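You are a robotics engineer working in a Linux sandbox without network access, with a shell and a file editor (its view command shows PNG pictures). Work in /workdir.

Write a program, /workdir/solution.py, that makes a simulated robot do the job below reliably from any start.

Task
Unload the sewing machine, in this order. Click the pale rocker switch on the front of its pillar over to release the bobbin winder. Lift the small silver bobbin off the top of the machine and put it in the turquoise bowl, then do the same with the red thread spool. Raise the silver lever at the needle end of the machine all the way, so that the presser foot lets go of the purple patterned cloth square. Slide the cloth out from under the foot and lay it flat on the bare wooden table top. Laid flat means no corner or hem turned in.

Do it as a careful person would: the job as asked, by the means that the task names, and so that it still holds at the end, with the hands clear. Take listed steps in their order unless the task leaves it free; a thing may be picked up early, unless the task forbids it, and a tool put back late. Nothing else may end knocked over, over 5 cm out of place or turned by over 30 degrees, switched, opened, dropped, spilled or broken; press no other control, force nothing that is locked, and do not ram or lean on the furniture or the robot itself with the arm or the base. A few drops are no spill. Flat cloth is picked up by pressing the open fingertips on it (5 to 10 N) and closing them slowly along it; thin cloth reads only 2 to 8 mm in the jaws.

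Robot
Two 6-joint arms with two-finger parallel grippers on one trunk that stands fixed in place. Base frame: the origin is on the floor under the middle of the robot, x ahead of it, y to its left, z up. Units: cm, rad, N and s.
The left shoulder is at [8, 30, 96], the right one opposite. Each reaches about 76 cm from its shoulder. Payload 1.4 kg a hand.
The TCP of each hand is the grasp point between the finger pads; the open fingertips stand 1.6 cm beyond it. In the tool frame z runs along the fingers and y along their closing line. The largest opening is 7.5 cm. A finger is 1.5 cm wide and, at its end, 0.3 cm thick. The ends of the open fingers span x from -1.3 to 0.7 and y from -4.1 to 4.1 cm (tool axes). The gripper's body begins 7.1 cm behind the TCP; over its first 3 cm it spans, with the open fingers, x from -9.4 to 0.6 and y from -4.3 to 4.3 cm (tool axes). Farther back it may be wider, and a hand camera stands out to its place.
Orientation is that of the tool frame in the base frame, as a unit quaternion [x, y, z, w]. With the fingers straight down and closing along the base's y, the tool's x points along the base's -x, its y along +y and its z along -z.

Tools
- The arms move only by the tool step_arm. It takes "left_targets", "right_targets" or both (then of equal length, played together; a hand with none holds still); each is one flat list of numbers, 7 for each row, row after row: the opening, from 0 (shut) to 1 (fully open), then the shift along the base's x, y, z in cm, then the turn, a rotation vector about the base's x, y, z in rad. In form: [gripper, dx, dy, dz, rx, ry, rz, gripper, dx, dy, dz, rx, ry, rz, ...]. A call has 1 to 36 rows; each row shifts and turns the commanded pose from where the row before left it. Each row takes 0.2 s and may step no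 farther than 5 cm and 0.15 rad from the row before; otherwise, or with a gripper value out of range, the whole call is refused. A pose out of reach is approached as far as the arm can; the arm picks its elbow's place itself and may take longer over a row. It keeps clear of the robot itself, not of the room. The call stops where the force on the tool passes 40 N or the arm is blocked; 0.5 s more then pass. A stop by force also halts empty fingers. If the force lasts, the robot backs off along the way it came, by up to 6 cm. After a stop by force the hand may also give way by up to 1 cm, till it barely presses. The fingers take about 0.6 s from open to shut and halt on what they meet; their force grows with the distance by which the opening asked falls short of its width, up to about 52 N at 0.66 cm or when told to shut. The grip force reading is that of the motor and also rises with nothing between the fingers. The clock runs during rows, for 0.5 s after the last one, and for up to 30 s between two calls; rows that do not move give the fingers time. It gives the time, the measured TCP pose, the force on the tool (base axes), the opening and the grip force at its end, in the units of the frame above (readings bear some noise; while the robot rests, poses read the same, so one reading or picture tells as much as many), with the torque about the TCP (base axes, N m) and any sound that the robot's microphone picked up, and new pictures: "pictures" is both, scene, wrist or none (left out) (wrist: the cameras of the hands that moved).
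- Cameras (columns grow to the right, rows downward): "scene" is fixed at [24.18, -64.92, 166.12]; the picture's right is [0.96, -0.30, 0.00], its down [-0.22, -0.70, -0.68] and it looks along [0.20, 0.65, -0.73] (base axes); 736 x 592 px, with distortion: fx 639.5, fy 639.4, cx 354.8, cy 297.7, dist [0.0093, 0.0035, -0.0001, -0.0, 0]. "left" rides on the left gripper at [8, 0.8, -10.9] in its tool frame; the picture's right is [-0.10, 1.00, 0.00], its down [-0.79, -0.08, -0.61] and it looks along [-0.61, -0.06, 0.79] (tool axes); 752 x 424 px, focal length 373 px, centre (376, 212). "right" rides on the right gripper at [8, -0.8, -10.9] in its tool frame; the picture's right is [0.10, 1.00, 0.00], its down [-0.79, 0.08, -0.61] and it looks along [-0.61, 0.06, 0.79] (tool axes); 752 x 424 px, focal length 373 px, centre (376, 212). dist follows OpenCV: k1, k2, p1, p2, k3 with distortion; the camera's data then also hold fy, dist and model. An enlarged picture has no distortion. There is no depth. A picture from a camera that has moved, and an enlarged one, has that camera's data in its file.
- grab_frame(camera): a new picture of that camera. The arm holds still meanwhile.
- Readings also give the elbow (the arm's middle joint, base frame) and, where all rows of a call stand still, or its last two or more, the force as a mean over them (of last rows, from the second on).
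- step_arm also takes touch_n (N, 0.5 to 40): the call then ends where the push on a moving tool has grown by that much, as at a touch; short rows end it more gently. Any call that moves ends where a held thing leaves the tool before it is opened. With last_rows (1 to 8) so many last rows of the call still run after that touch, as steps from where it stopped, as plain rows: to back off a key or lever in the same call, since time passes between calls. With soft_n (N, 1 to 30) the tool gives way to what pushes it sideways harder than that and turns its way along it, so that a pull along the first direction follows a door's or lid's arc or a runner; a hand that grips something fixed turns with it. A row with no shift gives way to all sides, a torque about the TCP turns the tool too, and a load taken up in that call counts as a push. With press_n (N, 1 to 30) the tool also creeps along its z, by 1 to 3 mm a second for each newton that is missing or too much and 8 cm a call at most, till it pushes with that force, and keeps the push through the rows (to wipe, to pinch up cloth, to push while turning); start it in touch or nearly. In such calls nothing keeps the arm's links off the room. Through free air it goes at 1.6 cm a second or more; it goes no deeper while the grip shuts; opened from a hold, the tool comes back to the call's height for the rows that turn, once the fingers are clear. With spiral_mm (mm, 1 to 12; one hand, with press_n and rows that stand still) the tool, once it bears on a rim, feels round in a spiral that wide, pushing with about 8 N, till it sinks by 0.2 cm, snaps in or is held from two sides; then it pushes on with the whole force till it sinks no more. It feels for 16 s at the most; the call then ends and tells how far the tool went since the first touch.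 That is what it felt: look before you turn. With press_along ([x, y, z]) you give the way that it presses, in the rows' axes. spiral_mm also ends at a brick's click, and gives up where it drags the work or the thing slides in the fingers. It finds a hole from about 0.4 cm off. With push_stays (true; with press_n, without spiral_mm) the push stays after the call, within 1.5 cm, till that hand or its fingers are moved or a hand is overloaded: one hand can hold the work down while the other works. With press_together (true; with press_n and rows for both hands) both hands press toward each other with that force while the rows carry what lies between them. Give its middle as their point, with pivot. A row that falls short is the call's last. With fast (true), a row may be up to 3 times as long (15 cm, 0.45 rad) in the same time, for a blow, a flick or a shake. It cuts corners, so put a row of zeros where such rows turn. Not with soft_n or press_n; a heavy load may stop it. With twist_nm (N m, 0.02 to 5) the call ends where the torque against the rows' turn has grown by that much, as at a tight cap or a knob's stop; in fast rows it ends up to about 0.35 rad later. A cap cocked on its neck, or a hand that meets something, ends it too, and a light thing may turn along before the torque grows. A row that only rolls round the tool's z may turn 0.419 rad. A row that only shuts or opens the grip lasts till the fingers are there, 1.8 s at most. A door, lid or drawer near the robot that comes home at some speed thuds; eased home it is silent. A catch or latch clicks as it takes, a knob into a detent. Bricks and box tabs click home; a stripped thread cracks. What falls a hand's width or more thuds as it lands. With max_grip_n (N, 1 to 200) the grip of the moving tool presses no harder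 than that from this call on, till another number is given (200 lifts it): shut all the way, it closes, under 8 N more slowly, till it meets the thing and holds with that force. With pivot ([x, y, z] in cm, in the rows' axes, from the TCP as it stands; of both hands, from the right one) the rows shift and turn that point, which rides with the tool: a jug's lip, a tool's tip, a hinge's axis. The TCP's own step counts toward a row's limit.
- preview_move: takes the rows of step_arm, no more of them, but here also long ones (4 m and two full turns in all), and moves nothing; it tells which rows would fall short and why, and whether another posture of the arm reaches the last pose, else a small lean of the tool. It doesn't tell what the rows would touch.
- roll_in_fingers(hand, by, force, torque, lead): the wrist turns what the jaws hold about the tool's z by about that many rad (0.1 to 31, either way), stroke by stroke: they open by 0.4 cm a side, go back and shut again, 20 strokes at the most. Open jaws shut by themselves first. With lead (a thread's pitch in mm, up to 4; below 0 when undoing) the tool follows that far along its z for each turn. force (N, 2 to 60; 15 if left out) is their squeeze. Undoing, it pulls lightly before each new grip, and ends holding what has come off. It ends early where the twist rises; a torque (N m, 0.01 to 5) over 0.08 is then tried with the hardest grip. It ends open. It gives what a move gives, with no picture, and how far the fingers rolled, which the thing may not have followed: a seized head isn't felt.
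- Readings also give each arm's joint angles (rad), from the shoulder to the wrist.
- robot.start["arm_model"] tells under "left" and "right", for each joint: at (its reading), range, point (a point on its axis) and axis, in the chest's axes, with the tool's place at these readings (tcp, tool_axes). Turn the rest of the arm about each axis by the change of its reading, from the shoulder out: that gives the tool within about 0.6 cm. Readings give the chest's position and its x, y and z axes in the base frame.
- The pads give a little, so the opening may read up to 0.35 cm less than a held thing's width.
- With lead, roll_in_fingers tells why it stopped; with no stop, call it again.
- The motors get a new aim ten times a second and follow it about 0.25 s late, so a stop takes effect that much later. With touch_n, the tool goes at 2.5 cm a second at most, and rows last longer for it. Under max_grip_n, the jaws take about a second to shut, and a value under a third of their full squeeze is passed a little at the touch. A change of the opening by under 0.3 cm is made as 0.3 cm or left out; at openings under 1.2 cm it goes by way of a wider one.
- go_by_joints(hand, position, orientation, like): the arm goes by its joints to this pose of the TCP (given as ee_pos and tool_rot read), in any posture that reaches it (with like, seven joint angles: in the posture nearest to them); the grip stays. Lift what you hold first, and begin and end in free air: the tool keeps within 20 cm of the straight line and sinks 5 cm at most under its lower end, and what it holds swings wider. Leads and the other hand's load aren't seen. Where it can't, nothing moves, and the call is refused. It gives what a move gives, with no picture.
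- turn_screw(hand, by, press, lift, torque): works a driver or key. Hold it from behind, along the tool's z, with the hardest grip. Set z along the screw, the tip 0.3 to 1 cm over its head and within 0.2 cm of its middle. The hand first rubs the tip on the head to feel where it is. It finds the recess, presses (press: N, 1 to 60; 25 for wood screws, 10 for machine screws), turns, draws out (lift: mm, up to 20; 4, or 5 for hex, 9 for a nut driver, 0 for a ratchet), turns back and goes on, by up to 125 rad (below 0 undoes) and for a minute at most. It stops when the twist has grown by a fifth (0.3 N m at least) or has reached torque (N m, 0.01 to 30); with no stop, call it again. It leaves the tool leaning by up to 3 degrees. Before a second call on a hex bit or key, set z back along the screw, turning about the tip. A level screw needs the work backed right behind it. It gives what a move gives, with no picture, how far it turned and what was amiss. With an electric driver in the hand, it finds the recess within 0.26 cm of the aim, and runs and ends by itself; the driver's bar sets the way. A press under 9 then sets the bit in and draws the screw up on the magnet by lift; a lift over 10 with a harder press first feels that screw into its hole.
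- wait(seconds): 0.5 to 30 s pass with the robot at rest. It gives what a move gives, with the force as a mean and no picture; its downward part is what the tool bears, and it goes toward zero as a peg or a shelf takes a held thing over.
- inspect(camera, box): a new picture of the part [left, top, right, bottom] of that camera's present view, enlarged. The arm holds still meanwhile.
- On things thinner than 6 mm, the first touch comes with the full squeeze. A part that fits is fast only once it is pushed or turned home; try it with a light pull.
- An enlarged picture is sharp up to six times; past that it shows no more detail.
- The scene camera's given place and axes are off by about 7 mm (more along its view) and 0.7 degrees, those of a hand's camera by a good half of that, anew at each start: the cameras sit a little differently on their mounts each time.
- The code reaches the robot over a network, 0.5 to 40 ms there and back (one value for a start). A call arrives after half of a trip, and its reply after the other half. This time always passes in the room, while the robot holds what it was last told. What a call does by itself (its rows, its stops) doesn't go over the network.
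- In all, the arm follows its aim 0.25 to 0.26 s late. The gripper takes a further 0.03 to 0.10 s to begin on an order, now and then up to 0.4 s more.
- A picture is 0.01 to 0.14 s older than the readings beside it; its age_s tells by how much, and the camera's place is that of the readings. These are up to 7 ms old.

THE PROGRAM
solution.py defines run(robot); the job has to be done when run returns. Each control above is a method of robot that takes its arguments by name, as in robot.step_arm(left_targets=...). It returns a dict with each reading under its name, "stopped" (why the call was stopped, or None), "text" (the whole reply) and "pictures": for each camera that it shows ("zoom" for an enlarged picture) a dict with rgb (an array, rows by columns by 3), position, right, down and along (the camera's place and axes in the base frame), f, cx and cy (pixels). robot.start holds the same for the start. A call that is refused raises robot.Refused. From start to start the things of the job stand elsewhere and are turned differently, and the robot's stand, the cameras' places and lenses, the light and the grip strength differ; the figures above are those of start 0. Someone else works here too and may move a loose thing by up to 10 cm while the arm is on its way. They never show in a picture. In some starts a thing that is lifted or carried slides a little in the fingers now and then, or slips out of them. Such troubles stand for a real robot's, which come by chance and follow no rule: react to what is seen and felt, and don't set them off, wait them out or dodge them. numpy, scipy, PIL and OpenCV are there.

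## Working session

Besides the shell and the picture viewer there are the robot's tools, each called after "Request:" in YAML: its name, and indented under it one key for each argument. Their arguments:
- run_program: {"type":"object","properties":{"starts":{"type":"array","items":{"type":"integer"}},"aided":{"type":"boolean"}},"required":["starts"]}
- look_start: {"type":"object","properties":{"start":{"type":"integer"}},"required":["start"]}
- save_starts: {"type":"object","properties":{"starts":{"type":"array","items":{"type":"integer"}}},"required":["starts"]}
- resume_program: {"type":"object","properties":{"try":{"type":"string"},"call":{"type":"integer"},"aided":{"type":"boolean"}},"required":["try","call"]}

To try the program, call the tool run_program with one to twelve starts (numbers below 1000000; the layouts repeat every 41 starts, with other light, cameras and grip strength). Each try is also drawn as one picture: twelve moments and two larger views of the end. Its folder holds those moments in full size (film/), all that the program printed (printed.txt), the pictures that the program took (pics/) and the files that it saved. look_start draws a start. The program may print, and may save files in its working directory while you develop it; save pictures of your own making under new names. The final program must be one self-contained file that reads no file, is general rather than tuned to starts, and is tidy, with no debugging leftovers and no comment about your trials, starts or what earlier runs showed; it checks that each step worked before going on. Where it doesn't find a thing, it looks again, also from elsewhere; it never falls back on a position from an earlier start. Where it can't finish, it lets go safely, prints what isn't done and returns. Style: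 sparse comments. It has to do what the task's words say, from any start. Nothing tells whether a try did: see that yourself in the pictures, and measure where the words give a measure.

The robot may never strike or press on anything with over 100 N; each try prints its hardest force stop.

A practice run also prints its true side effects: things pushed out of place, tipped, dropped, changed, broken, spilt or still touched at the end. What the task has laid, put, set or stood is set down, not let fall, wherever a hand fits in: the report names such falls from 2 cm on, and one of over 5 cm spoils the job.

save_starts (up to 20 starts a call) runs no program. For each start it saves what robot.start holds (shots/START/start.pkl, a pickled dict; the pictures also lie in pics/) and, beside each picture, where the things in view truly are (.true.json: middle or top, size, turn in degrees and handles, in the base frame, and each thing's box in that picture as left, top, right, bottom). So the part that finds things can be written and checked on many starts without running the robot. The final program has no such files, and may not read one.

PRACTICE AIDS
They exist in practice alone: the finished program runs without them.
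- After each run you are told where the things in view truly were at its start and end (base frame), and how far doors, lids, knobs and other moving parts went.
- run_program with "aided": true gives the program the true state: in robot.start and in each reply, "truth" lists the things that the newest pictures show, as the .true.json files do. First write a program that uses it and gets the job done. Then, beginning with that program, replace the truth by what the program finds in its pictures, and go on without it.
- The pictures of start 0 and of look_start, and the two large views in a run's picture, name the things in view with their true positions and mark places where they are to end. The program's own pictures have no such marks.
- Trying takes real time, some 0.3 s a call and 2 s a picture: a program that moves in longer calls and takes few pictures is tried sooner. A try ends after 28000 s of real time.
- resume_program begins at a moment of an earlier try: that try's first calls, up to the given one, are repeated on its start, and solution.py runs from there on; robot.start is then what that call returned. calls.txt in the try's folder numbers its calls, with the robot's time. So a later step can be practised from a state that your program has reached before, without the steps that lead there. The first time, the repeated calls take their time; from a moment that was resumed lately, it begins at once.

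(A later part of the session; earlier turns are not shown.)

Request:
run_program:
  starts: [832,833,835,836,837,848,849,851,852,853,854,855]

```text
start 832: the program ran to its end; ended at 357 s after 217 calls; force stops 0; side effects: none; picture: runs/057_start832/film.png
truly, at the start (base frame, cm): bobbin winder clutch middle [69.9, -15.0, 95.0], turned to 16.0 degrees (shut 0.0, open 16.0); bobbin middle [73.9, -13.1, 101.2], turned -135.0 degrees; turquoise bowl middle [55.4, -24.0, 78.5], turned -30.0 degrees; red thread spool middle [68.6, -7.8, 102.4], turned -135.0 degrees; presser foot lever middle [53.4, 9.1, 90.3], turned to 50.0 degrees (shut 0.0, open 50.0); unsewn pot holder middle [55.2, 3.2, 81.8], its own corners [[45.9, 3.6, 81.9], [54.7, -5.6, 81.8], [64.3, 2.8, 81.8], [55.5, 12.0, 81.8]], 100% lying open; mending table top [40.3, 21.9, 76.0], turned -45.0 degrees; iron heat dial middle [44.9, 35.7, 83.9], turned to 0.0 degrees (shut 0.0, open 270.0); iron middle [43.8, 36.8, 83.6], turned -45.0 degrees; presser foot middle [56.3, 5.4, 83.7], slid to 1.2 (shut 0.0, open 1.2); thread tension knob middle [52.8, 2.6, 94.5], turned to 0.0 degrees (shut 0.0, open 240.0); iron cord middle [32.4, 59.9, 80.9]; blue thread spool middle [70.7, -35.4, 78.2], turned -135.0 degrees; stitch length knob middle [69.4, -15.4, 89.0], turned to 0.0 degrees (shut 0.0, open 180.0); sewing machine middle [65.1, -4.2, 88.7], turned -45.0 degrees; iron plug middle [34.5, 67.0, 99.0], turned -45.0 degrees
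truly, at the end (base frame, cm): bobbin winder clutch middle [69.9, -15.0, 95.1], turned to 0.0 degrees (shut 0.0, open 16.0); bobbin middle [57.3, -23.4, 77.4], turned -76.0 degrees; turquoise bowl middle [55.5, -23.8, 78.5], turned -27.0 degrees; red thread spool middle [55.2, -23.8, 78.9], turned -139.0 degrees; presser foot lever middle [52.8, 9.7, 92.0], turned to 0.0 degrees (shut 0.0, open 50.0); unsewn pot holder middle [34.9, 15.4, 76.5], its own corners [[38.5, 23.7, 76.6], [27.3, 18.5, 76.3], [31.2, 7.5, 76.5], [42.6, 11.8, 76.5]], 100% lying open; mending table top [40.3, 21.9, 76.0], turned -45.0 degrees; iron heat dial middle [44.9, 35.7, 83.9], turned to 0.0 degrees (shut 0.0, open 270.0); iron middle [43.8, 36.8, 83.6], turned -45.0 degrees; iron plug middle [34.5, 67.0, 99.0], turned -45.0 degrees; iron cord middle [32.4, 59.9, 80.9]; creased tea towel middle [1.6, 47.9, 77.5], its own corners [[-20.4, 51.4, 77.5], [3.3, 27.7, 77.5], [21.7, 43.7, 77.5], [-2.0, 67.4, 77.5]], 100% lying open; table ironing board middle [1.4, 48.1, 76.7], turned -45.0 degrees; thread tension knob middle [52.8, 2.6, 94.5], turned to 0.0 degrees (shut 0.0, open 240.0)
truly, parts that move: bobbin winder clutch turns from 0 (shut) to 16 (open) degrees: 16 at the start, -0 to 16 on the way, 0 at the end; presser foot lever turns from 0 (shut) to 50 (open) degrees: 50 at the start, -0 to 50 on the way, 0 at the end; iron heat dial turns from 0 (shut) to 270 (open) degrees: 0 at the start, 0 to 0 on the way, 0 at the end; presser foot slides from 0 (shut) to 12 (open) mm: 12 at the start, 0 to 12 on the way, 0 at the end; thread tension knob turns from 0 (shut) to 240 (open) degrees: 0 at the start, 0 to 0 on the way, 0 at the end; stitch length knob turns from 0 (shut) to 180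 (open) degrees: 0 at the start, 0 to 0 on the way, 0 at the end; sewing machine flywheel turns from 0 (shut) to 360 (open) degrees: -0 at the start, -0 to -0 on the way, -0 at the end; sewing machine crank turns from 0 (shut) to 360 (open) degrees: -0 at the start, -0 to -0 on the way, -0 at the end

start 833: the program ran to its end; ended at 185 s after 125 calls; force stops 0; side effects: none; picture: runs/057_start833/film.png
truly, at the start (base frame, cm): bobbin winder clutch middle [76.9, -22.1, 95.0], turned to 16.0 degrees (shut 0.0, open 16.0); bobbin middle [81.0, -20.2, 101.2], turned -135.0 degrees; turquoise bowl middle [62.6, -29.6, 78.5], turned 165.0 degrees; red thread spool middle [75.7, -14.8, 102.4], turned -135.0 degrees; presser foot lever middle [60.4, 2.1, 90.3], turned to 50.0 degrees (shut 0.0, open 50.0); unsewn pot holder middle [62.3, -3.8, 81.8], its own corners [[52.9, -3.5, 81.9], [61.8, -12.7, 81.8], [71.4, -4.3, 81.8], [62.5, 5.0, 81.8]], 100% lying open; mending table top [47.4, 14.8, 76.0], turned -45.0 degrees; iron heat dial middle [52.0, 28.6, 83.9], turned to 0.0 degrees (shut 0.0, open 270.0); iron middle [50.9, 29.7, 83.6], turned -45.0 degrees; iron cord middle [39.4, 52.8, 80.9]; thread tension knob middle [59.9, -4.5, 94.5], turned to 0.0 degrees (shut 0.0, open 240.0); creased tea towel middle [8.7, 40.8, 77.5], its own corners [[-13.3, 44.4, 77.5], [10.4, 20.7, 77.5], [28.8, 36.6, 77.5], [5.0, 60.4, 77.5]], 100% lying open; table ironing board middle [8.5, 41.0, 76.7], turned -45.0 degrees; presser foot middle [63.4, -1.7, 83.7], slid to 1.2 (shut 0.0, open 1.2); sewing machine middle [72.1, -11.3, 88.7], turned -45.0 degrees; blue thread spool middle [77.8, -42.4, 78.2], turned -135.0 degrees
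truly, at the end (base frame, cm): bobbin winder clutch middle [76.9, -22.1, 95.1], turned to 0.0 degrees (shut 0.0, open 16.0); bobbin middle [64.4, -29.3, 77.4], turned -84.0 degrees; turquoise bowl middle [62.6, -29.6, 78.5], turned 166.0 degrees; red thread spool middle [62.2, -29.7, 78.9], turned -145.0 degrees; presser foot lever middle [59.9, 2.6, 92.0], turned to 0.0 degrees (shut 0.0, open 50.0); unsewn pot holder middle [44.8, 8.4, 76.4], its own corners [[37.0, 12.8, 76.6], [40.3, 0.9, 76.3], [52.5, 3.8, 76.3], [49.0, 16.0, 76.3]], 100% lying open; mending table top [47.4, 14.8, 76.0], turned -45.0 degrees; iron cord middle [39.4, 52.8, 80.9]; iron heat dial middle [52.0, 28.6, 83.9], turned to 0.0 degrees (shut 0.0, open 270.0); creased tea towel middle [8.7, 40.8, 77.5], its own corners [[-13.3, 44.4, 77.5], [10.4, 20.7, 77.5], [28.8, 36.6, 77.5], [5.0, 60.4, 77.5]], 100% lying open; table ironing board middle [8.5, 41.0, 76.7], turned -45.0 degrees; iron middle [50.9, 29.7, 83.6], turned -45.0 degrees
truly, parts that move: bobbin winder clutch turns from 0 (shut) to 16 (open) degrees: 16 at the start, -0 to 16 on the way, 0 at the end; presser foot lever turns from 0 (shut) to 50 (open) degrees: 50 at the start, -0 to 50 on the way, 0 at the end; iron heat dial turns from 0 (shut) to 270 (open) degrees: 0 at the start, 0 to 0 on the way, 0 at the end; thread tension knob turns from 0 (shut) to 240 (open) degrees: 0 at the start, 0 to 0 on the way, 0 at the end; presser foot slides from 0 (shut) to 12 (open) mm: 12 at the start, 0 to 12 on the way, 0 at the end; sewing machine flywheel turns from 0 (shut) to 360 (open) degrees: -0 at the start, -0 to -0 on the way, -0 at the end; sewing machine crank turns from 0 (shut) to 360 (open) degrees: -0 at the start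, -0 to -0 on the way, -0 at the end; stitch length knob turns from 0 (shut) to 180 (open) degrees: 0 at the start, 0 to 0 on the way, 0 at the end

start 835: the program ran to its end; ended at 189 s after 134 calls; force stops 0; side effects: none; picture: runs/057_start835/film.png
truly, at the start (base frame, cm): bobbin winder clutch middle [76.9, -22.1, 95.0], turned to 16.0 degrees (shut 0.0, open 16.0); bobbin middle [81.0, -20.2, 101.2], turned -135.0 degrees; turquoise bowl middle [62.6, -29.6, 78.5], turned 156.0 degrees; red thread spool middle [75.7, -14.8, 102.4], turned -135.0 degrees; presser foot lever middle [60.4, 2.1, 90.3], turned to 50.0 degrees (shut 0.0, open 50.0); unsewn pot holder middle [62.3, -3.8, 81.8], its own corners [[52.9, -3.5, 81.9], [61.8, -12.7, 81.8], [71.4, -4.3, 81.8], [62.5, 5.0, 81.8]], 100% lying open; mending table top [47.4, 14.8, 76.0], turned -45.0 degrees; iron heat dial middle [52.0, 28.6, 83.9], turned to 0.0 degrees (shut 0.0, open 270.0); iron middle [50.9, 29.7, 83.6], turned -45.0 degrees; iron cord middle [39.4, 52.8, 80.9]; iron plug middle [41.6, 60.0, 99.0], turned -45.0 degrees; thread tension knob middle [59.9, -4.5, 94.5], turned to 0.0 degrees (shut 0.0, open 240.0); creased tea towel middle [8.7, 40.8, 77.5], its own corners [[-13.3, 44.4, 77.5], [10.4, 20.7, 77.5], [28.8, 36.6, 77.5], [5.0, 60.4, 77.5]], 100% lying open; table ironing board middle [8.5, 41.0, 76.7], turned -45.0 degrees; presser foot middle [63.4, -1.7, 83.7], slid to 1.2 (shut 0.0, open 1.2); stitch length knob middle [76.5, -22.5, 89.0], turned to 0.0 degrees (shut 0.0, open 180.0)
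truly, at the end (base frame, cm): bobbin winder clutch middle [76.9, -22.1, 95.1], turned to 0.0 degrees (shut 0.0, open 16.0); bobbin middle [64.3, -28.7, 77.4], turned -101.0 degrees; turquoise bowl middle [62.8, -29.5, 78.5], turned 156.0 degrees; red thread spool middle [62.4, -30.4, 78.0], turned -112.0 degrees; presser foot lever middle [59.9, 2.6, 92.0], turned to 0.0 degrees (shut 0.0, open 50.0); unsewn pot holder middle [44.3, 8.6, 76.4], its own corners [[36.0, 12.8, 77.0], [39.9, 1.7, 76.3], [52.3, 4.2, 76.3], [47.7, 16.1, 76.3]], 100% lying open; mending table top [47.4, 14.8, 76.0], turned -45.0 degrees; iron plug middle [41.6, 60.0, 99.0], turned -45.0 degrees; iron heat dial middle [52.0, 28.6, 83.9], turned to 0.0 degrees (shut 0.0, open 270.0); iron cord middle [39.4, 52.8, 80.9]; creased tea towel middle [8.7, 40.8, 77.5], its own corners [[-13.3, 44.4, 77.5], [10.4, 20.7, 77.5], [28.8, 36.6, 77.5], [5.0, 60.4, 77.5]], 100% lying open; table ironing board middle [8.5, 41.0, 76.7], turned -45.0 degrees; iron middle [50.9, 29.7, 83.6], turned -45.0 degrees
truly, parts that move: bobbin winder clutch turns from 0 (shut) to 16 (open) degrees: 16 at the start, -0 to 16 on the way, 0 at the end; presser foot lever turns from 0 (shut) to 50 (open) degrees: 50 at the start, -0 to 50 on the way, 0 at the end; iron heat dial turns from 0 (shut) to 270 (open) degrees: 0 at the start, 0 to 0 on the way, 0 at the end; thread tension knob turns from 0 (shut) to 240 (open) degrees: 0 at the start, 0 to 0 on the way, 0 at the end; presser foot slides from 0 (shut) to 12 (open) mm: 12 at the start, 0 to 12 on the way, 0 at the end; stitch length knob turns from 0 (shut) to 180 (open) degrees: 0 at the start, 0 to 0 on the way, 0 at the end; sewing machine flywheel turns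 from 0 (shut) to 360 (open) degrees: -0 at the start, -0 to -0 on the way, -0 at the end; sewing machine crank turns from 0 (shut) to 360 (open) degrees: -0 at the start, -0 to -0 on the way, -0 at the end

start 836: the program ran to its end; ended at 185 s after 132 calls; force stops 0; side effects: none; picture: runs/057_start836/film.png
truly, at the start (base frame, cm): bobbin winder clutch middle [76.9, -22.1, 95.0], turned to 16.0 degrees (shut 0.0, open 16.0); bobbin middle [81.0, -20.2, 101.2], turned -135.0 degrees; turquoise bowl middle [59.8, -25.1, 78.5], turned 125.0 degrees; red thread spool middle [75.7, -14.8, 102.4], turned -135.0 degrees; presser foot lever middle [60.4, 2.1, 90.3], turned to 50.0 degrees (shut 0.0, open 50.0); unsewn pot holder middle [62.3, -3.8, 81.8], its own corners [[52.9, -3.5, 81.9], [61.8, -12.7, 81.8], [71.4, -4.3, 81.8], [62.5, 5.0, 81.8]], 100% lying open; mending table top [47.4, 14.8, 76.0], turned -45.0 degrees; iron heat dial middle [52.0, 28.6, 83.9], turned to 0.0 degrees (shut 0.0, open 270.0); iron middle [50.9, 29.7, 83.6], turned -45.0 degrees; iron cord middle [39.4, 52.8, 80.9]; iron plug middle [41.6, 60.0, 99.0], turned -45.0 degrees; creased tea towel middle [8.7, 40.8, 77.5], its own corners [[-13.3, 44.4, 77.5], [10.4, 20.7, 77.5], [28.8, 36.6, 77.5], [5.0, 60.4, 77.5]], 100% lying open; table ironing board middle [8.5, 41.0, 76.7], turned -45.0 degrees; presser foot middle [63.4, -1.7, 83.7], slid to 1.2 (shut 0.0, open 1.2); stitch length knob middle [76.5, -22.5, 89.0], turned to 0.0 degrees (shut 0.0, open 180.0); sewing machine middle [72.1, -11.3, 88.7], turned -45.0 degrees
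truly, at the end (base frame, cm): bobbin winder clutch middle [76.9, -22.1, 95.1], turned to 0.0 degrees (shut 0.0, open 16.0); bobbin middle [61.2, -24.8, 77.4], turned -80.0 degrees; turquoise bowl middle [59.9, -25.1, 78.5], turned 126.0 degrees; red thread spool middle [58.7, -25.2, 79.0], turned -145.0 degrees; presser foot lever middle [59.9, 2.6, 92.0], turned to 0.0 degrees (shut 0.0, open 50.0); unsewn pot holder middle [44.4, 8.1, 76.4], its own corners [[36.6, 13.2, 76.9], [39.5, 1.0, 76.3], [51.8, 3.1, 76.3], [48.9, 15.4, 76.3]], 100% lying open; mending table top [47.4, 14.8, 76.0], turned -45.0 degrees; iron plug middle [41.6, 60.0, 99.0], turned -45.0 degrees; iron heat dial middle [52.0, 28.6, 83.9], turned to 0.0 degrees (shut 0.0, open 270.0); creased tea towel middle [8.7, 40.8, 77.5], its own corners [[-13.3, 44.4, 77.5], [10.4, 20.7, 77.5], [28.8, 36.6, 77.5], [5.0, 60.4, 77.5]], 100% lying open; iron cord middle [39.4, 52.8, 80.9]; table ironing board middle [8.5, 41.0, 76.7], turned -45.0 degrees; iron middle [50.9, 29.7, 83.6], turned -45.0 degrees
truly, parts that move: bobbin winder clutch turns from 0 (shut) to 16 (open) degrees: 16 at the start, 0 to 16 on the way, 0 at the end; presser foot lever turns from 0 (shut) to 50 (open) degrees: 50 at the start, -0 to 50 on the way, 0 at the end; iron heat dial turns from 0 (shut) to 270 (open) degrees: 0 at the start, 0 to 0 on the way, 0 at the end; presser foot slides from 0 (shut) to 12 (open) mm: 12 at the start, 0 to 12 on the way, 0 at the end; stitch length knob turns from 0 (shut) to 180 (open) degrees: 0 at the start, 0 to 0 on the way, 0 at the end; thread tension knob turns from 0 (shut) to 240 (open) degrees: 0 at the start, 0 to 0 on the way, 0 at the end; sewing machine flywheel turns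 from 0 (shut) to 360 (open) degrees: -0 at the start, -0 to -0 on the way, 0 at the end; sewing machine crank turns from 0 (shut) to 360 (open) degrees: -0 at the start, -0 to -0 on the way, 0 at the end

start 837: the program ran to its end; ended at 189 s after 135 calls; force stops 0; side effects: none; picture: runs/057_start837/film.png
truly, at the start (base frame, cm): bobbin winder clutch middle [69.9, -15.0, 95.0], turned to 16.0 degrees (shut 0.0, open 16.0); bobbin middle [73.9, -13.1, 101.2], turned -135.0 degrees; turquoise bowl middle [59.7, -27.0, 78.5], turned 29.0 degrees; red thread spool middle [68.6, -7.8, 102.4], turned -135.0 degrees; presser foot lever middle [53.4, 9.1, 90.3], turned to 50.0 degrees (shut 0.0, open 50.0); unsewn pot holder middle [55.2, 3.2, 81.8], its own corners [[45.9, 3.6, 81.9], [54.7, -5.6, 81.8], [64.3, 2.8, 81.8], [55.5, 12.0, 81.8]], 100% lying open; mending table top [40.3, 21.9, 76.0], turned -45.0 degrees; iron heat dial middle [44.9, 35.7, 83.9], turned to 0.0 degrees (shut 0.0, open 270.0); iron middle [43.8, 36.8, 83.6], turned -45.0 degrees; presser foot middle [56.3, 5.4, 83.7], slid to 1.2 (shut 0.0, open 1.2); thread tension knob middle [52.8, 2.6, 94.5], turned to 0.0 degrees (shut 0.0, open 240.0); iron cord middle [32.4, 59.9, 80.9]; blue thread spool middle [70.7, -35.4, 78.2], turned -135.0 degrees; stitch length knob middle [69.4, -15.4, 89.0], turned to 0.0 degrees (shut 0.0, open 180.0); sewing machine middle [65.1, -4.2, 88.7], turned -45.0 degrees; iron plug middle [34.5, 67.0, 99.0], turned -45.0 degrees
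truly, at the end (base frame, cm): bobbin winder clutch middle [69.9, -15.0, 95.1], turned to 0.0 degrees (shut 0.0, open 16.0); bobbin middle [59.3, -27.2, 77.0], turned -143.0 degrees; turquoise bowl middle [59.7, -27.1, 78.5], turned 28.0 degrees; red thread spool middle [59.3, -26.6, 78.9], turned -90.0 degrees; presser foot lever middle [52.8, 9.7, 92.0], turned to 0.0 degrees (shut 0.0, open 50.0); unsewn pot holder middle [37.2, 15.8, 76.4], its own corners [[29.2, 19.9, 76.7], [33.1, 8.1, 76.3], [45.2, 11.6, 76.3], [41.1, 23.5, 76.3]], 100% lying open; mending table top [40.3, 21.9, 76.0], turned -45.0 degrees; iron heat dial middle [44.9, 35.7, 83.9], turned to 0.0 degrees (shut 0.0, open 270.0); iron middle [43.8, 36.8, 83.6], turned -45.0 degrees; iron cord middle [32.4, 59.9, 80.9]; creased tea towel middle [1.6, 47.9, 77.5], its own corners [[-20.4, 51.4, 77.5], [3.3, 27.7, 77.5], [21.7, 43.7, 77.5], [-2.0, 67.4, 77.5]], 100% lying open; table ironing board middle [1.4, 48.1, 76.7], turned -45.0 degrees; thread tension knob middle [52.8, 2.6, 94.5], turned to 0.0 degrees (shut 0.0, open 240.0)
truly, parts that move: bobbin winder clutch turns from 0 (shut) to 16 (open) degrees: 16 at the start, -0 to 16 on the way, 0 at the end; presser foot lever turns from 0 (shut) to 50 (open) degrees: 50 at the start, -0 to 50 on the way, 0 at the end; iron heat dial turns from 0 (shut) to 270 (open) degrees: 0 at the start, 0 to 0 on the way, 0 at the end; presser foot slides from 0 (shut) to 12 (open) mm: 12 at the start, 0 to 12 on the way, 0 at the end; thread tension knob turns from 0 (shut) to 240 (open) degrees: 0 at the start, 0 to 0 on the way, 0 at the end; stitch length knob turns from 0 (shut) to 180 (open) degrees: 0 at the start, 0 to 0 on the way, 0 at the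 end; sewing machine flywheel turns from 0 (shut) to 360 (open) degrees: -0 at the start, -0 to -0 on the way, 0 at the end; sewing machine crank turns from 0 (shut) to 360 (open) degrees: -0 at the start, -0 to -0 on the way, 0 at the end

start 848: the program ran to its end; ended at 189 s after 128 calls; force stops 0; side effects: none; picture: runs/057_start848/film.png
truly, at the start (base frame, cm): bobbin winder clutch middle [69.9, -7.9, 95.0], turned to 16.0 degrees (shut 0.0, open 16.0); bobbin middle [73.9, -6.0, 101.2], turned -135.0 degrees; turquoise bowl middle [55.2, -16.8, 78.5], turned -41.0 degrees; red thread spool middle [68.6, -0.7, 102.4], turned -135.0 degrees; presser foot lever middle [53.4, 16.2, 90.3], turned to 50.0 degrees (shut 0.0, open 50.0); unsewn pot holder middle [55.2, 10.3, 81.8], its own corners [[45.9, 10.7, 81.9], [54.7, 1.4, 81.8], [64.3, 9.9, 81.8], [55.5, 19.1, 81.8]], 100% lying open; mending table top [40.3, 29.0, 76.0], turned -45.0 degrees; iron heat dial middle [44.9, 42.8, 83.9], turned to 0.0 degrees (shut 0.0, open 270.0); iron middle [43.8, 43.8, 83.6], turned -45.0 degrees; presser foot middle [56.3, 12.5, 83.7], slid to 1.2 (shut 0.0, open 1.2); thread tension knob middle [52.8, 9.7, 94.5], turned to 0.0 degrees (shut 0.0, open 240.0); blue thread spool middle [70.7, -28.3, 78.2], turned -135.0 degrees; stitch length knob middle [69.4, -8.3, 89.0], turned to 0.0 degrees (shut 0.0, open 180.0); sewing machine middle [65.1, 2.8, 88.7], turned -45.0 degrees; iron cord middle [32.4, 66.9, 80.9]; thread drawer middle [69.6, -16.7, 62.8], slid to 0.0 (shut 0.0, open 32.8)
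truly, at the end (base frame, cm): bobbin winder clutch middle [69.9, -7.9, 95.1], turned to 0.0 degrees (shut 0.0, open 16.0); bobbin middle [57.4, -16.3, 77.4], turned -72.0 degrees; turquoise bowl middle [55.5, -16.8, 78.5], turned -43.0 degrees; red thread spool middle [55.4, -17.3, 78.8], turned -122.0 degrees; presser foot lever middle [52.8, 16.8, 92.0], turned to 0.0 degrees (shut 0.0, open 50.0); unsewn pot holder middle [37.3, 23.3, 76.4], its own corners [[29.2, 27.7, 76.5], [33.1, 15.6, 76.3], [45.2, 19.1, 76.3], [41.3, 30.9, 76.3]], 100% lying open; mending table top [40.3, 29.0, 76.0], turned -45.0 degrees; iron heat dial middle [44.9, 42.8, 83.9], turned to 0.0 degrees (shut 0.0, open 270.0); iron middle [43.8, 43.8, 83.6], turned -45.0 degrees; thread tension knob middle [52.8, 9.7, 94.5], turned to 0.0 degrees (shut 0.0, open 240.0); presser foot middle [56.3, 12.5, 84.9], slid to 0.0 (shut 0.0, open 1.2); iron cord middle [32.4, 66.9, 80.9]; creased tea towel middle [1.6, 54.9, 77.5], its own corners [[-20.4, 58.5, 77.5], [3.3, 34.8, 77.5], [21.7, 50.7, 77.5], [-2.0, 74.5, 77.5]], 100% lying open; table ironing board middle [1.4, 55.2, 76.7], turned -45.0 degrees
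truly, parts that move: bobbin winder clutch turns from 0 (shut) to 16 (open) degrees: 16 at the start, -0 to 16 on the way, 0 at the end; presser foot lever turns from 0 (shut) to 50 (open) degrees: 50 at the start, -0 to 50 on the way, 0 at the end; iron heat dial turns from 0 (shut) to 270 (open) degrees: 0 at the start, 0 to 0 on the way, 0 at the end; presser foot slides from 0 (shut) to 12 (open) mm: 12 at the start, 0 to 12 on the way, 0 at the end; thread tension knob turns from 0 (shut) to 240 (open) degrees: 0 at the start, 0 to 0 on the way, 0 at the end; stitch length knob turns from 0 (shut) to 180 (open) degrees: 0 at the start, 0 to 0 on the way, 0 at the end; thread drawer slides from 0 (shut) to 328 (open) mm: 0 at the start, 0 to 0 on the way, 0 at the end; sewing machine flywheel turns from 0 (shut) to 360 (open) degrees: -0 at the start, -0 to -0 on the way, -0 at the end

start 849: the program ran to its end; ended at 195 s after 136 calls; force stops 0; side effects: none; picture: runs/057_start849/film.png
truly, at the start (base frame, cm): bobbin winder clutch middle [62.8, -15.0, 95.0], turned to 16.0 degrees (shut 0.0, open 16.0); bobbin middle [66.8, -13.1, 101.2], turned -135.0 degrees; turquoise bowl middle [43.6, -18.2, 78.5], turned -100.0 degrees; red thread spool middle [61.5, -7.8, 102.4], turned -135.0 degrees; presser foot lever middle [46.3, 9.1, 90.3], turned to 50.0 degrees (shut 0.0, open 50.0); unsewn pot holder middle [48.2, 3.2, 81.8], its own corners [[38.8, 3.6, 81.9], [47.7, -5.6, 81.8], [57.2, 2.8, 81.8], [48.4, 12.0, 81.8]], 100% lying open; mending table top [33.2, 21.9, 76.0], turned -45.0 degrees; iron heat dial middle [37.8, 35.7, 83.9], turned to 0.0 degrees (shut 0.0, open 270.0); iron middle [36.8, 36.8, 83.6],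 turned -45.0 degrees; blue thread spool middle [63.6, -35.4, 78.2], turned -135.0 degrees; stitch length knob middle [62.4, -15.4, 89.0], turned to 0.0 degrees (shut 0.0, open 180.0); iron cord middle [25.3, 59.9, 80.9]; presser foot middle [49.2, 5.4, 83.7], slid to 1.2 (shut 0.0, open 1.2); sewing machine middle [58.0, -4.2, 88.7], turned -45.0 degrees; thread tension knob middle [45.7, 2.6, 94.5], turned to 0.0 degrees (shut 0.0, open 240.0); sewing machine flywheel middle [70.4, -16.6, 96.5], turned to -0.0 degrees (shut 0.0, open 360.0)
truly, at the end (base frame, cm): bobbin winder clutch middle [62.8, -15.0, 95.1], turned to 0.0 degrees (shut 0.0, open 16.0); bobbin middle [45.4, -17.2, 77.4], turned -84.0 degrees; turquoise bowl middle [43.7, -18.1, 78.5], turned -100.0 degrees; red thread spool middle [43.6, -19.2, 78.1], turned -103.0 degrees; presser foot lever middle [45.8, 9.7, 92.0], turned to 0.0 degrees (shut 0.0, open 50.0); unsewn pot holder middle [30.9, 15.1, 76.4], its own corners [[23.5, 20.6, 76.5], [25.5, 8.3, 76.3], [37.9, 9.5, 76.3], [36.1, 22.0, 76.3]], 100% lying open; mending table top [33.2, 21.9, 76.0], turned -45.0 degrees; iron heat dial middle [37.8, 35.7, 83.9], turned to 0.0 degrees (shut 0.0, open 270.0); iron middle [36.8, 36.8, 83.6], turned -45.0 degrees; iron plug middle [27.4, 67.0, 99.0], turned -45.0 degrees; iron cord middle [25.3, 59.9, 80.9]; thread tension knob middle [45.7, 2.6, 94.5], turned to 0.0 degrees (shut 0.0, open 240.0); presser foot middle [49.2, 5.4, 84.9], slid to 0.0 (shut 0.0, open 1.2)
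truly, parts that move: bobbin winder clutch turns from 0 (shut) to 16 (open) degrees: 16 at the start, -0 to 16 on the way, 0 at the end; presser foot lever turns from 0 (shut) to 50 (open) degrees: 50 at the start, -0 to 50 on the way, 0 at the end; iron heat dial turns from 0 (shut) to 270 (open) degrees: 0 at the start, 0 to 0 on the way, 0 at the end; stitch length knob turns from 0 (shut) to 180 (open) degrees: 0 at the start, 0 to 0 on the way, 0 at the end; presser foot slides from 0 (shut) to 12 (open) mm: 12 at the start, 0 to 12 on the way, 0 at the end; thread tension knob turns from 0 (shut) to 240 (open) degrees: 0 at the start, 0 to 0 on the way, 0 at the end; sewing machine flywheel turns from 0 (shut) to 360 (open) degrees: -0 at the start, -0 to -0 on the way, -0 at the end; thread drawer slides from 0 (shut) to 328 (open) mm: 0 at the start, 0 to 0 on the way, 0 at the end

start 851: the program ran to its end; ended at 172 s after 121 calls; force stops 0; side effects: none; picture: runs/057_start851/film.png
truly, at the start (base frame, cm): bobbin winder clutch middle [62.8, -15.0, 95.0], turned to 16.0 degrees (shut 0.0, open 16.0); bobbin middle [66.8, -13.1, 101.2], turned -135.0 degrees; turquoise bowl middle [54.9, -28.7, 78.5], turned 118.0 degrees; red thread spool middle [61.5, -7.8, 102.4], turned -135.0 degrees; presser foot lever middle [46.3, 9.1, 90.3], turned to 50.0 degrees (shut 0.0, open 50.0); unsewn pot holder middle [48.2, 3.2, 81.8], its own corners [[38.8, 3.6, 81.9], [47.7, -5.6, 81.8], [57.2, 2.8, 81.8], [48.4, 12.0, 81.8]], 100% lying open; mending table top [33.2, 21.9, 76.0], turned -45.0 degrees; iron heat dial middle [37.8, 35.7, 83.9], turned to 0.0 degrees (shut 0.0, open 270.0); iron middle [36.8, 36.8, 83.6],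 turned -45.0 degrees; blue thread spool middle [63.6, -35.4, 78.2], turned -135.0 degrees; iron cord middle [25.3, 59.9, 80.9]; presser foot middle [49.2, 5.4, 83.7], slid to 1.2 (shut 0.0, open 1.2); thread tension knob middle [45.7, 2.6, 94.5], turned to 0.0 degrees (shut 0.0, open 240.0); sewing machine middle [58.0, -4.2, 88.7], turned -45.0 degrees; sewing machine flywheel middle [70.4, -16.6, 96.5], turned to -0.0 degrees (shut 0.0, open 360.0); thread drawer middle [62.5, -23.8, 62.8], slid to 0.0 (shut 0.0, open 32.8)
truly, at the end (base frame, cm): bobbin winder clutch middle [62.8, -15.0, 95.1], turned to 0.0 degrees (shut 0.0, open 16.0); bobbin middle [57.1, -28.8, 77.4], turned -84.0 degrees; turquoise bowl middle [55.2, -28.8, 78.5], turned 118.0 degrees; red thread spool middle [54.9, -29.2, 78.8], turned -132.0 degrees; presser foot lever middle [45.8, 9.7, 92.0], turned to 0.0 degrees (shut 0.0, open 50.0); unsewn pot holder middle [31.2, 14.2, 76.4], its own corners [[24.2, 19.8, 77.4], [25.6, 8.0, 76.3], [38.3, 8.6, 76.3], [35.9, 21.1, 76.3]], 100% lying open; mending table top [33.2, 21.9, 76.0], turned -45.0 degrees; iron heat dial middle [37.8, 35.7, 83.9], turned to 0.0 degrees (shut 0.0, open 270.0); iron middle [36.8, 36.8, 83.6], turned -45.0 degrees; iron cord middle [25.3, 59.9, 80.9]; thread tension knob middle [45.7, 2.6, 94.5], turned to 0.0 degrees (shut 0.0, open 240.0); presser foot middle [49.2, 5.4, 84.9], slid to 0.0 (shut 0.0, open 1.2)
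truly, parts that move: bobbin winder clutch turns from 0 (shut) to 16 (open) degrees: 16 at the start, -0 to 16 on the way, 0 at the end; presser foot lever turns from 0 (shut) to 50 (open) degrees: 50 at the start, -0 to 50 on the way, 0 at the end; iron heat dial turns from 0 (shut) to 270 (open) degrees: 0 at the start, 0 to 0 on the way, 0 at the end; presser foot slides from 0 (shut) to 12 (open) mm: 12 at the start, 0 to 12 on the way, 0 at the end; thread tension knob turns from 0 (shut) to 240 (open) degrees: 0 at the start, 0 to 0 on the way, 0 at the end; sewing machine flywheel turns from 0 (shut) to 360 (open) degrees: -0 at the start, -0 to -0 on the way, -0 at the end; thread drawer slides from 0 (shut) to 328 (open) mm: 0 at the start, 0 to 0 on the way, 0 at the end; sewing machine crank turns from 0 (shut) to 360 (open) degrees: -0 at the start, -0 to -0 on the way, -0 at the end

start 852: the program ran to its end; ended at 182 s after 126 calls; force stops 0; side effects: none; picture: runs/057_start852/film.png
truly, at the start (base frame, cm): bobbin winder clutch middle [62.8, -15.0, 95.0], turned to 16.0 degrees (shut 0.0, open 16.0); bobbin middle [66.8, -13.1, 101.2], turned -135.0 degrees; turquoise bowl middle [50.8, -25.9, 78.5], turned 99.0 degrees; red thread spool middle [61.5, -7.8, 102.4], turned -135.0 degrees; presser foot lever middle [46.3, 9.1, 90.3], turned to 50.0 degrees (shut 0.0, open 50.0); unsewn pot holder middle [48.2, 3.2, 81.8], its own corners [[38.8, 3.6, 81.9], [47.7, -5.6, 81.8], [57.2, 2.8, 81.8], [48.4, 12.0, 81.8]], 100% lying open; mending table top [33.2, 21.9, 76.0], turned -45.0 degrees; iron heat dial middle [37.8, 35.7, 83.9], turned to 0.0 degrees (shut 0.0, open 270.0); iron middle [36.8, 36.8, 83.6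], turned -45.0 degrees; blue thread spool middle [63.6, -35.4, 78.2], turned -135.0 degrees; presser foot middle [49.2, 5.4, 83.7], slid to 1.2 (shut 0.0, open 1.2); iron cord middle [25.3, 59.9, 80.9]; thread tension knob middle [45.7, 2.6, 94.5], turned to 0.0 degrees (shut 0.0, open 240.0); sewing machine middle [58.0, -4.2, 88.7], turned -45.0 degrees; sewing machine flywheel middle [70.4, -16.6, 96.5], turned to -0.0 degrees (shut 0.0, open 360.0); thread drawer middle [62.5, -23.8, 62.8], slid to 0.0 (shut 0.0, open 32.8)
truly, at the end (base frame, cm): bobbin winder clutch middle [62.8, -15.0, 95.1], turned to 0.0 degrees (shut 0.0, open 16.0); bobbin middle [52.7, -25.7, 77.4], turned -83.0 degrees; turquoise bowl middle [50.9, -25.8, 78.5], turned 101.0 degrees; red thread spool middle [50.7, -25.8, 78.9], turned -141.0 degrees; presser foot lever middle [45.8, 9.7, 92.0], turned to 0.0 degrees (shut 0.0, open 50.0); unsewn pot holder middle [31.0, 14.9, 76.4], its own corners [[22.8, 19.2, 77.1], [26.7, 7.8, 76.3], [39.0, 10.5, 76.3], [34.6, 22.4, 76.3]], 100% lying open; mending table top [33.2, 21.9, 76.0], turned -45.0 degrees; iron heat dial middle [37.8, 35.7, 83.9], turned to 0.0 degrees (shut 0.0, open 270.0); iron middle [36.8, 36.8, 83.6], turned -45.0 degrees; iron cord middle [25.3, 59.9, 80.9]; thread tension knob middle [45.7, 2.6, 94.5], turned to 0.0 degrees (shut 0.0, open 240.0); presser foot middle [49.2, 5.4, 84.9], slid to 0.0 (shut 0.0, open 1.2)
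truly, parts that move: bobbin winder clutch turns from 0 (shut) to 16 (open) degrees: 16 at the start, -0 to 16 on the way, 0 at the end; presser foot lever turns from 0 (shut) to 50 (open) degrees: 50 at the start, -0 to 50 on the way, 0 at the end; iron heat dial turns from 0 (shut) to 270 (open) degrees: 0 at the start, 0 to 0 on the way, 0 at the end; presser foot slides from 0 (shut) to 12 (open) mm: 12 at the start, 0 to 12 on the way, 0 at the end; thread tension knob turns from 0 (shut) to 240 (open) degrees: 0 at the start, 0 to 0 on the way, 0 at the end; sewing machine flywheel turns from 0 (shut) to 360 (open) degrees: -0 at the start, -0 to -0 on the way, -0 at the end; thread drawer slides from 0 (shut) to 328 (open) mm: 0 at the start, 0 to 0 on the way, 0 at the end; sewing machine crank turns from 0 (shut) to 360 (open) degrees: -0 at the start, -0 to -0 on the way, -0 at the end

start 853: the program ran to its end; ended at 183 s after 127 calls; force stops 0; side effects: none; picture: runs/057_start853/film.png
truly, at the start (base frame, cm): bobbin winder clutch middle [69.9, -22.1, 95.0], turned to 16.0 degrees (shut 0.0, open 16.0); bobbin middle [73.9, -20.2, 101.2], turned -135.0 degrees; turquoise bowl middle [53.0, -27.4, 78.5], turned 42.0 degrees; red thread spool middle [68.6, -14.8, 102.4], turned -135.0 degrees; presser foot lever middle [53.4, 2.1, 90.3], turned to 50.0 degrees (shut 0.0, open 50.0); unsewn pot holder middle [55.2, -3.8, 81.8], its own corners [[45.9, -3.5, 81.9], [54.7, -12.7, 81.8], [64.3, -4.3, 81.8], [55.5, 5.0, 81.8]], 100% lying open; mending table top [40.3, 14.8, 76.0], turned -45.0 degrees; iron heat dial middle [44.9, 28.6, 83.9], turned to 0.0 degrees (shut 0.0, open 270.0); iron middle [43.8, 29.7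, 83.6], turned -45.0 degrees; iron cord middle [32.4, 52.8, 80.9]; thread tension knob middle [52.8, -4.5, 94.5], turned to 0.0 degrees (shut 0.0, open 240.0); stitch length knob middle [69.4, -22.5, 89.0], turned to 0.0 degrees (shut 0.0, open 180.0); iron plug middle [34.5, 60.0, 99.0], turned -45.0 degrees; sewing machine middle [65.1, -11.3, 88.7], turned -45.0 degrees; presser foot middle [56.3, -1.7, 83.7], slid to 1.2 (shut 0.0, open 1.2); table ironing board middle [1.4, 41.0, 76.7], turned -45.0 degrees
truly, at the end (base frame, cm): bobbin winder clutch middle [69.9, -22.1, 95.1], turned to 0.0 degrees (shut 0.0, open 16.0); bobbin middle [54.6, -26.1, 77.4], turned -107.0 degrees; turquoise bowl middle [53.3, -27.5, 78.5], turned 40.0 degrees; red thread spool middle [53.1, -28.1, 77.9], turned -107.0 degrees; presser foot lever middle [52.8, 2.6, 92.0], turned to 0.0 degrees (shut 0.0, open 50.0); unsewn pot holder middle [37.5, 8.4, 76.4], its own corners [[29.8, 13.1, 76.6], [32.7, 1.1, 76.3], [45.0, 3.5, 76.3], [42.0, 15.8, 76.3]], 100% lying open; mending table top [40.3, 14.8, 76.0], turned -45.0 degrees; iron plug middle [34.5, 60.0, 99.0], turned -45.0 degrees; iron heat dial middle [44.9, 28.6, 83.9], turned to 0.0 degrees (shut 0.0, open 270.0); iron cord middle [32.4, 52.8, 80.9]; iron middle [43.8, 29.7, 83.6], turned -45.0 degrees; creased tea towel middle [1.6, 40.8, 77.5], its own corners [[-20.4, 44.4, 77.5], [3.3, 20.7, 77.5], [21.7, 36.6, 77.5], [-2.0, 60.4, 77.5]], 100% lying open; table ironing board middle [1.4, 41.0, 76.7], turned -45.0 degrees
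truly, parts that move: bobbin winder clutch turns from 0 (shut) to 16 (open) degrees: 16 at the start, -0 to 16 on the way, 0 at the end; presser foot lever turns from 0 (shut) to 50 (open) degrees: 50 at the start, -0 to 50 on the way, 0 at the end; iron heat dial turns from 0 (shut) to 270 (open) degrees: 0 at the start, 0 to 0 on the way, 0 at the end; thread tension knob turns from 0 (shut) to 240 (open) degrees: 0 at the start, 0 to 0 on the way, 0 at the end; stitch length knob turns from 0 (shut) to 180 (open) degrees: 0 at the start, 0 to 0 on the way, 0 at the end; presser foot slides from 0 (shut) to 12 (open) mm: 12 at the start, 0 to 12 on the way, 0 at the end; sewing machine flywheel turns from 0 (shut) to 360 (open) degrees: -0 at the start, -0 to -0 on the way, -0 at the end; sewing machine crank turns from 0 (shut) to 360 (open) degrees: -0 at the start, -0 to -0 on the way, -0 at the end

start 854: the program ran to its end; ended at 194 s after 136 calls; force stops 0; side effects: none; picture: runs/057_start854/film.png
truly, at the start (base frame, cm): bobbin winder clutch middle [76.9, -22.1, 95.0], turned to 16.0 degrees (shut 0.0, open 16.0); bobbin middle [81.0, -20.2, 101.2], turned -135.0 degrees; turquoise bowl middle [65.3, -34.6, 78.5], turned 52.0 degrees; red thread spool middle [75.7, -14.8, 102.4], turned -135.0 degrees; presser foot lever middle [60.4, 2.1, 90.3], turned to 50.0 degrees (shut 0.0, open 50.0); unsewn pot holder middle [62.3, -3.8, 81.8], its own corners [[52.9, -3.5, 81.9], [61.8, -12.7, 81.8], [71.4, -4.3, 81.8], [62.5, 5.0, 81.8]], 100% lying open; mending table top [47.4, 14.8, 76.0], turned -45.0 degrees; iron heat dial middle [52.0, 28.6, 83.9], turned to 0.0 degrees (shut 0.0, open 270.0); iron middle [50.9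, 29.7, 83.6], turned -45.0 degrees; iron cord middle [39.4, 52.8, 80.9]; thread tension knob middle [59.9, -4.5, 94.5], turned to 0.0 degrees (shut 0.0, open 240.0); creased tea towel middle [8.7, 40.8, 77.5], its own corners [[-13.3, 44.4, 77.5], [10.4, 20.7, 77.5], [28.8, 36.6, 77.5], [5.0, 60.4, 77.5]], 100% lying open; table ironing board middle [8.5, 41.0, 76.7], turned -45.0 degrees; presser foot middle [63.4, -1.7, 83.7], slid to 1.2 (shut 0.0, open 1.2); stitch length knob middle [76.5, -22.5, 89.0], turned to 0.0 degrees (shut 0.0, open 180.0); sewing machine middle [72.1, -11.3, 88.7], turned -45.0 degrees
truly, at the end (base frame, cm): bobbin winder clutch middle [76.9, -22.1, 95.1], turned to 0.0 degrees (shut 0.0, open 16.0); bobbin middle [67.5, -34.5, 77.4], turned -96.0 degrees; turquoise bowl middle [65.5, -34.6, 78.5], turned 53.0 degrees; red thread spool middle [65.3, -34.8, 78.9], turned -143.0 degrees; presser foot lever middle [59.9, 2.6, 92.0], turned to 0.0 degrees (shut 0.0, open 50.0); unsewn pot holder middle [44.5, 8.9, 76.4], its own corners [[36.5, 13.3, 76.6], [40.3, 1.2, 76.3], [52.4, 4.6, 76.3], [48.5, 16.5, 76.3]], 100% lying open; mending table top [47.4, 14.8, 76.0], turned -45.0 degrees; iron plug middle [41.6, 60.0, 99.0], turned -45.0 degrees; iron heat dial middle [52.0, 28.6, 83.9], turned to 0.0 degrees (shut 0.0, open 270.0); iron cord middle [39.4, 52.8, 80.9]; creased tea towel middle [8.7, 40.8, 77.5], its own corners [[-13.3, 44.4, 77.5], [10.4, 20.7, 77.5], [28.8, 36.6, 77.5], [5.0, 60.4, 77.5]], 100% lying open; table ironing board middle [8.5, 41.0, 76.7], turned -45.0 degrees; iron middle [50.9, 29.7, 83.6], turned -45.0 degrees
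truly, parts that move: bobbin winder clutch turns from 0 (shut) to 16 (open) degrees: 16 at the start, -0 to 16 on the way, 0 at the end; presser foot lever turns from 0 (shut) to 50 (open) degrees: 50 at the start, -0 to 50 on the way, 0 at the end; iron heat dial turns from 0 (shut) to 270 (open) degrees: 0 at the start, 0 to 0 on the way, 0 at the end; thread tension knob turns from 0 (shut) to 240 (open) degrees: 0 at the start, 0 to 0 on the way, 0 at the end; presser foot slides from 0 (shut) to 12 (open) mm: 12 at the start, 0 to 12 on the way, 0 at the end; stitch length knob turns from 0 (shut) to 180 (open) degrees: 0 at the start, 0 to 0 on the way, 0 at the end; sewing machine flywheel turns from 0 (shut) to 360 (open) degrees: -0 at the start, -0 to -0 on the way, 0 at the end; sewing machine crank turns from 0 (shut) to 360 (open) degrees: -0 at the start, -0 to -0 on the way, 0 at the end

start 855: the program ran to its end; ended at 186 s after 129 calls; force stops 0; side effects: none; picture: runs/057_start855/film.png
truly, at the start (base frame, cm): bobbin winder clutch middle [69.9, -15.0, 95.0], turned to 16.0 degrees (shut 0.0, open 16.0); bobbin middle [73.9, -13.1, 101.2], turned -135.0 degrees; turquoise bowl middle [49.9, -19.6, 78.5], turned -127.0 degrees; red thread spool middle [68.6, -7.8, 102.4], turned -135.0 degrees; presser foot lever middle [53.4, 9.1, 90.3], turned to 50.0 degrees (shut 0.0, open 50.0); unsewn pot holder middle [55.2, 3.2, 81.8], its own corners [[45.9, 3.6, 81.9], [54.7, -5.6, 81.8], [64.3, 2.8, 81.8], [55.5, 12.0, 81.8]], 100% lying open; mending table top [40.3, 21.9, 76.0], turned -45.0 degrees; iron heat dial middle [44.9, 35.7, 83.9], turned to 0.0 degrees (shut 0.0, open 270.0); iron middle [43.8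, 36.8, 83.6], turned -45.0 degrees; presser foot middle [56.3, 5.4, 83.7], slid to 1.2 (shut 0.0, open 1.2); thread tension knob middle [52.8, 2.6, 94.5], turned to 0.0 degrees (shut 0.0, open 240.0); iron cord middle [32.4, 59.9, 80.9]; blue thread spool middle [70.7, -35.4, 78.2], turned -135.0 degrees; stitch length knob middle [69.4, -15.4, 89.0], turned to 0.0 degrees (shut 0.0, open 180.0); sewing machine middle [65.1, -4.2, 88.7], turned -45.0 degrees; iron plug middle [34.5, 67.0, 99.0], turned -45.0 degrees
truly, at the end (base frame, cm): bobbin winder clutch middle [69.9, -15.0, 95.1], turned to 0.0 degrees (shut 0.0, open 16.0); bobbin middle [51.8, -19.2, 77.4], turned -74.0 degrees; turquoise bowl middle [49.9, -19.6, 78.5], turned -129.0 degrees; red thread spool middle [49.9, -20.0, 78.9], turned -128.0 degrees; presser foot lever middle [52.8, 9.7, 92.0], turned to 0.0 degrees (shut 0.0, open 50.0); unsewn pot holder middle [37.5, 16.0, 76.4], its own corners [[29.0, 19.9, 76.8], [33.6, 8.6, 76.3], [45.7, 12.2, 76.3], [40.6, 23.7, 76.3]], 100% lying open; mending table top [40.3, 21.9, 76.0], turned -45.0 degrees; iron heat dial middle [44.9, 35.7, 83.9], turned to 0.0 degrees (shut 0.0, open 270.0); iron middle [43.8, 36.8, 83.6], turned -45.0 degrees; iron plug middle [34.5, 67.0, 99.0], turned -45.0 degrees; iron cord middle [32.4, 59.9, 80.9]; creased tea towel middle [1.6, 47.9, 77.5], its own corners [[-20.4, 51.4, 77.5], [3.3, 27.7, 77.5], [21.7, 43.7, 77.5], [-2.0, 67.4, 77.5]], 100% lying open; table ironing board middle [1.4, 48.1, 76.7], turned -45.0 degrees; thread tension knob middle [52.8, 2.6, 94.5], turned to 0.0 degrees (shut 0.0, open 240.0)
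truly, parts that move: bobbin winder clutch turns from 0 (shut) to 16 (open) degrees: 16 at the start, -0 to 16 on the way, 0 at the end; presser foot lever turns from 0 (shut) to 50 (open) degrees: 50 at the start, -0 to 50 on the way, 0 at the end; iron heat dial turns from 0 (shut) to 270 (open) degrees: 0 at the start, 0 to 0 on the way, 0 at the end; presser foot slides from 0 (shut) to 12 (open) mm: 12 at the start, 0 to 12 on the way, 0 at the end; thread tension knob turns from 0 (shut) to 240 (open) degrees: 0 at the start, 0 to 0 on the way, 0 at the end; stitch length knob turns from 0 (shut) to 180 (open) degrees: 0 at the start, 0 to 0 on the way, 0 at the end; sewing machine flywheel turns from 0 (shut) to 360 (open) degrees: -0 at the start, -0 to -0 on the way, 0 at the end; sewing machine crank turns from 0 (shut) to 360 (open) degrees: -0 at the start, -0 to -0 on the way, 0 at the end
```

```bash
cd /workdir && md5sum solution.py && cat runs/057_*/printed.txt | head; ls runs/057_start832 runs/057_start832/pics | head -90 | tr '\n' ' '; echo; awk '{printf "%s:%s:%s ", $1,$2,substr($4,1,4)}' runs/057_start832/calls.txt | cut -c1-4000
```

```text
12dbf6dd61fa56fa7d785c758814a353  solution.py
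runs/057_start832: calls.txt film film.png pics printed.txt solution.py  runs/057_start832/pics: 000_left.json 000_left.png 000_right.json 000_right.png 000_scene.json 000_scene.png 005_right.json 005_right.png 007_right.json 007_right.png 008_scene.json 008_scene.png 012_right.json 012_right.png 014_right.json 014_right.png 015_right.json 015_right.png 018_right.json 018_right.png 020_right.json 020_right.png 023_right.json 023_right.png 025_right.json 025_right.png 028_right.json 028_right.png 035_right.json 035_right.png 037_right.json 037_right.png 040_right.json 040_right.png 048_right.json 048_right.png 057_right.json 057_right.png 059_right.json 059_right.png 061_right.json 061_right.png 065_right.json 065_right.png 068_right.json 068_right.png 071_right.json 071_right.png 073_right.json 073_right.png 076_right.json 076_right.png 084_right.json 084_right.png 086_right.json 086_right.png 088_right.json 088_right.png 092_right.json 092_right.png 096_right.json 096_right.png 099_right.json 099_right.png 103_right.json 103_right.png 117_right.json 117_right.png 122_left.json 122_left.png 124_left.json 124_left.png 128_left.json 128_left.png 130_left.json 130_left.png 132_left.json 132_left.png 134_left.json 134_left.png 137_left.json 
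1:2.8:step 2:6.3:step 3:7.5:step 4:7.5:grab 5:8.8:step 6:8.8:grab 7:8.9:grab 8:14.6:step 9:17.0:step 10:17.0:grab 11:18.5:step 12:18.6:grab 13:18.8:grab 14:21.3:step 15:21.3:grab 16:24.4:step 17:24.5:grab 18:26.8:step 19:26.8:grab 20:31.1:step 21:31.1:grab 22:32.8:step 23:32.8:grab 24:34.6:step 25:36.4:step 26:38.1:step 27:39.4:step 28:41.3:step 29:41.4:grab 30:43.1:step 31:43.1:grab 32:44.5:step 33:44.5:grab 34:45.8:step 35:46.9:step 36:48.0:step 37:49.2:step 38:50.3:step 39:51.4:step 40:51.4:grab 41:53.7:step 42:55.4:step 43:57.1:step 44:58.8:step 45:62.2:step 46:63.3:step 47:63.3:grab 48:65.2:step 49:65.2:grab 50:67.1:step 51:67.1:grab 52:69.3:step 53:71.0:step 54:71.1:grab 55:75.0:step 56:75.0:grab 57:76.6:step 58:77.7:step 59:77.7:grab 60:79.1:step 61:79.1:grab 62:80.4:step 63:80.4:grab 64:83.0:step 65:84.7:step 66:86.4:step 67:88.2:step 68:91.5:step 69:91.5:grab 70:93.6:step 71:93.6:grab 72:95.2:step 73:95.2:grab 74:96.6:step 75:98.3:step 76:98.4:grab 77:102.5:step 78:103.8:step 79:103.8:grab 80:105.5:step 81:106.6:step 82:106.7:grab 83:108.1:step 84:109.2:step 85:109.2:grab 86:111.2:step 87:114.4:step 88:116.1:step 89:117.8:step 90:119.6:step 91:120.9:step 92:122.4:step 93:124.2:step 94:125.9:step 95:127.6:step 96:127.6:grab 97:135.6:step 98:136.5:step 99:137.7:step 100:137.7:grab 101:139.0:step 102:139.0:grab 103:142.5:step 104:143.6:step 105:143.6:grab 106:145.2:step 107:145.2:grab 108:146.9:step 109:146.9:grab 110:150.2:step 111:150.2:grab 112:151.7:step 113:151.7:grab 114:152.9:step 115:154.6:step 116:159.9:step 117:161.7:step 118:164.2:step 119:166.3:step 120:168.4:step 121:170.6:step 122:172.3:step 123:175.0:step 124:176.8:step 125:177.9:step 126:179.2:step 127:181.8:step 128:181.8:grab 129:186.0:step 130:186.1:grab 131:187.7:step 132:187.7:grab 133:188.9:step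 134:190.6:step 135:199.0:step 136:200.7:step 137:203.2:step 138:206.4:step 139:210.5:step 140:212.2:step 141:215.4:step 142:217.1:step 143:218.4:step 144:219.8:step 145:223.5:step 146:223.5:grab 147:226.0:step 148:226.0:grab 149:227.6:step 150:227.6:grab 151:227.7:grab 152:227.8:grab 153:229.0:step 154:230.7:step 155:239.6:step 156:241.3:step 157:243.9:step 158:246.4:step 159:250.5:step 160:252.2:step 161:254.8:step 162:256.5:step 163:257.8:step 164:259.1:step 165:261.3:step 166:261.3:grab 167:266.6:step 168:266.6:grab 169:268.2:step 170:268.2:grab 171:269.4:step 172:271.1:step 173:274.9:step 174:276.6:step 175:278.1:step 176:279.4:step 177:284.6:step 178:284.6:grab 179:288.1:step 180:288.1:grab 181:289.7:step 182:290.8:step 183:290.8:grab 184:292.0:step 185:293.7:step 186:297.5:step 187:299.2:step 188:301.7:step 189:304.1:step 190:308.2:step 191:309.9:step 192:312.4:step 193:314.2:step 194:315.5:step 195:316.8:step 196:319.8:step 197:319.8:grab 198:322.7:step 199:322.7:grab 200:324.3:step 201:325.4:step 202:325.4:grab 203:326.6:step 204:328.3:step 205:331.9:step 206:333.6:step 207:336.1:step 208:338.6:step 209:342.8:step 210:344.5:step 211:347.0:step 212:348.8:step 213:349.9:step 214:351.2:step 215:354.2:step 216:354.2:grab 217:356.6:step 
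```

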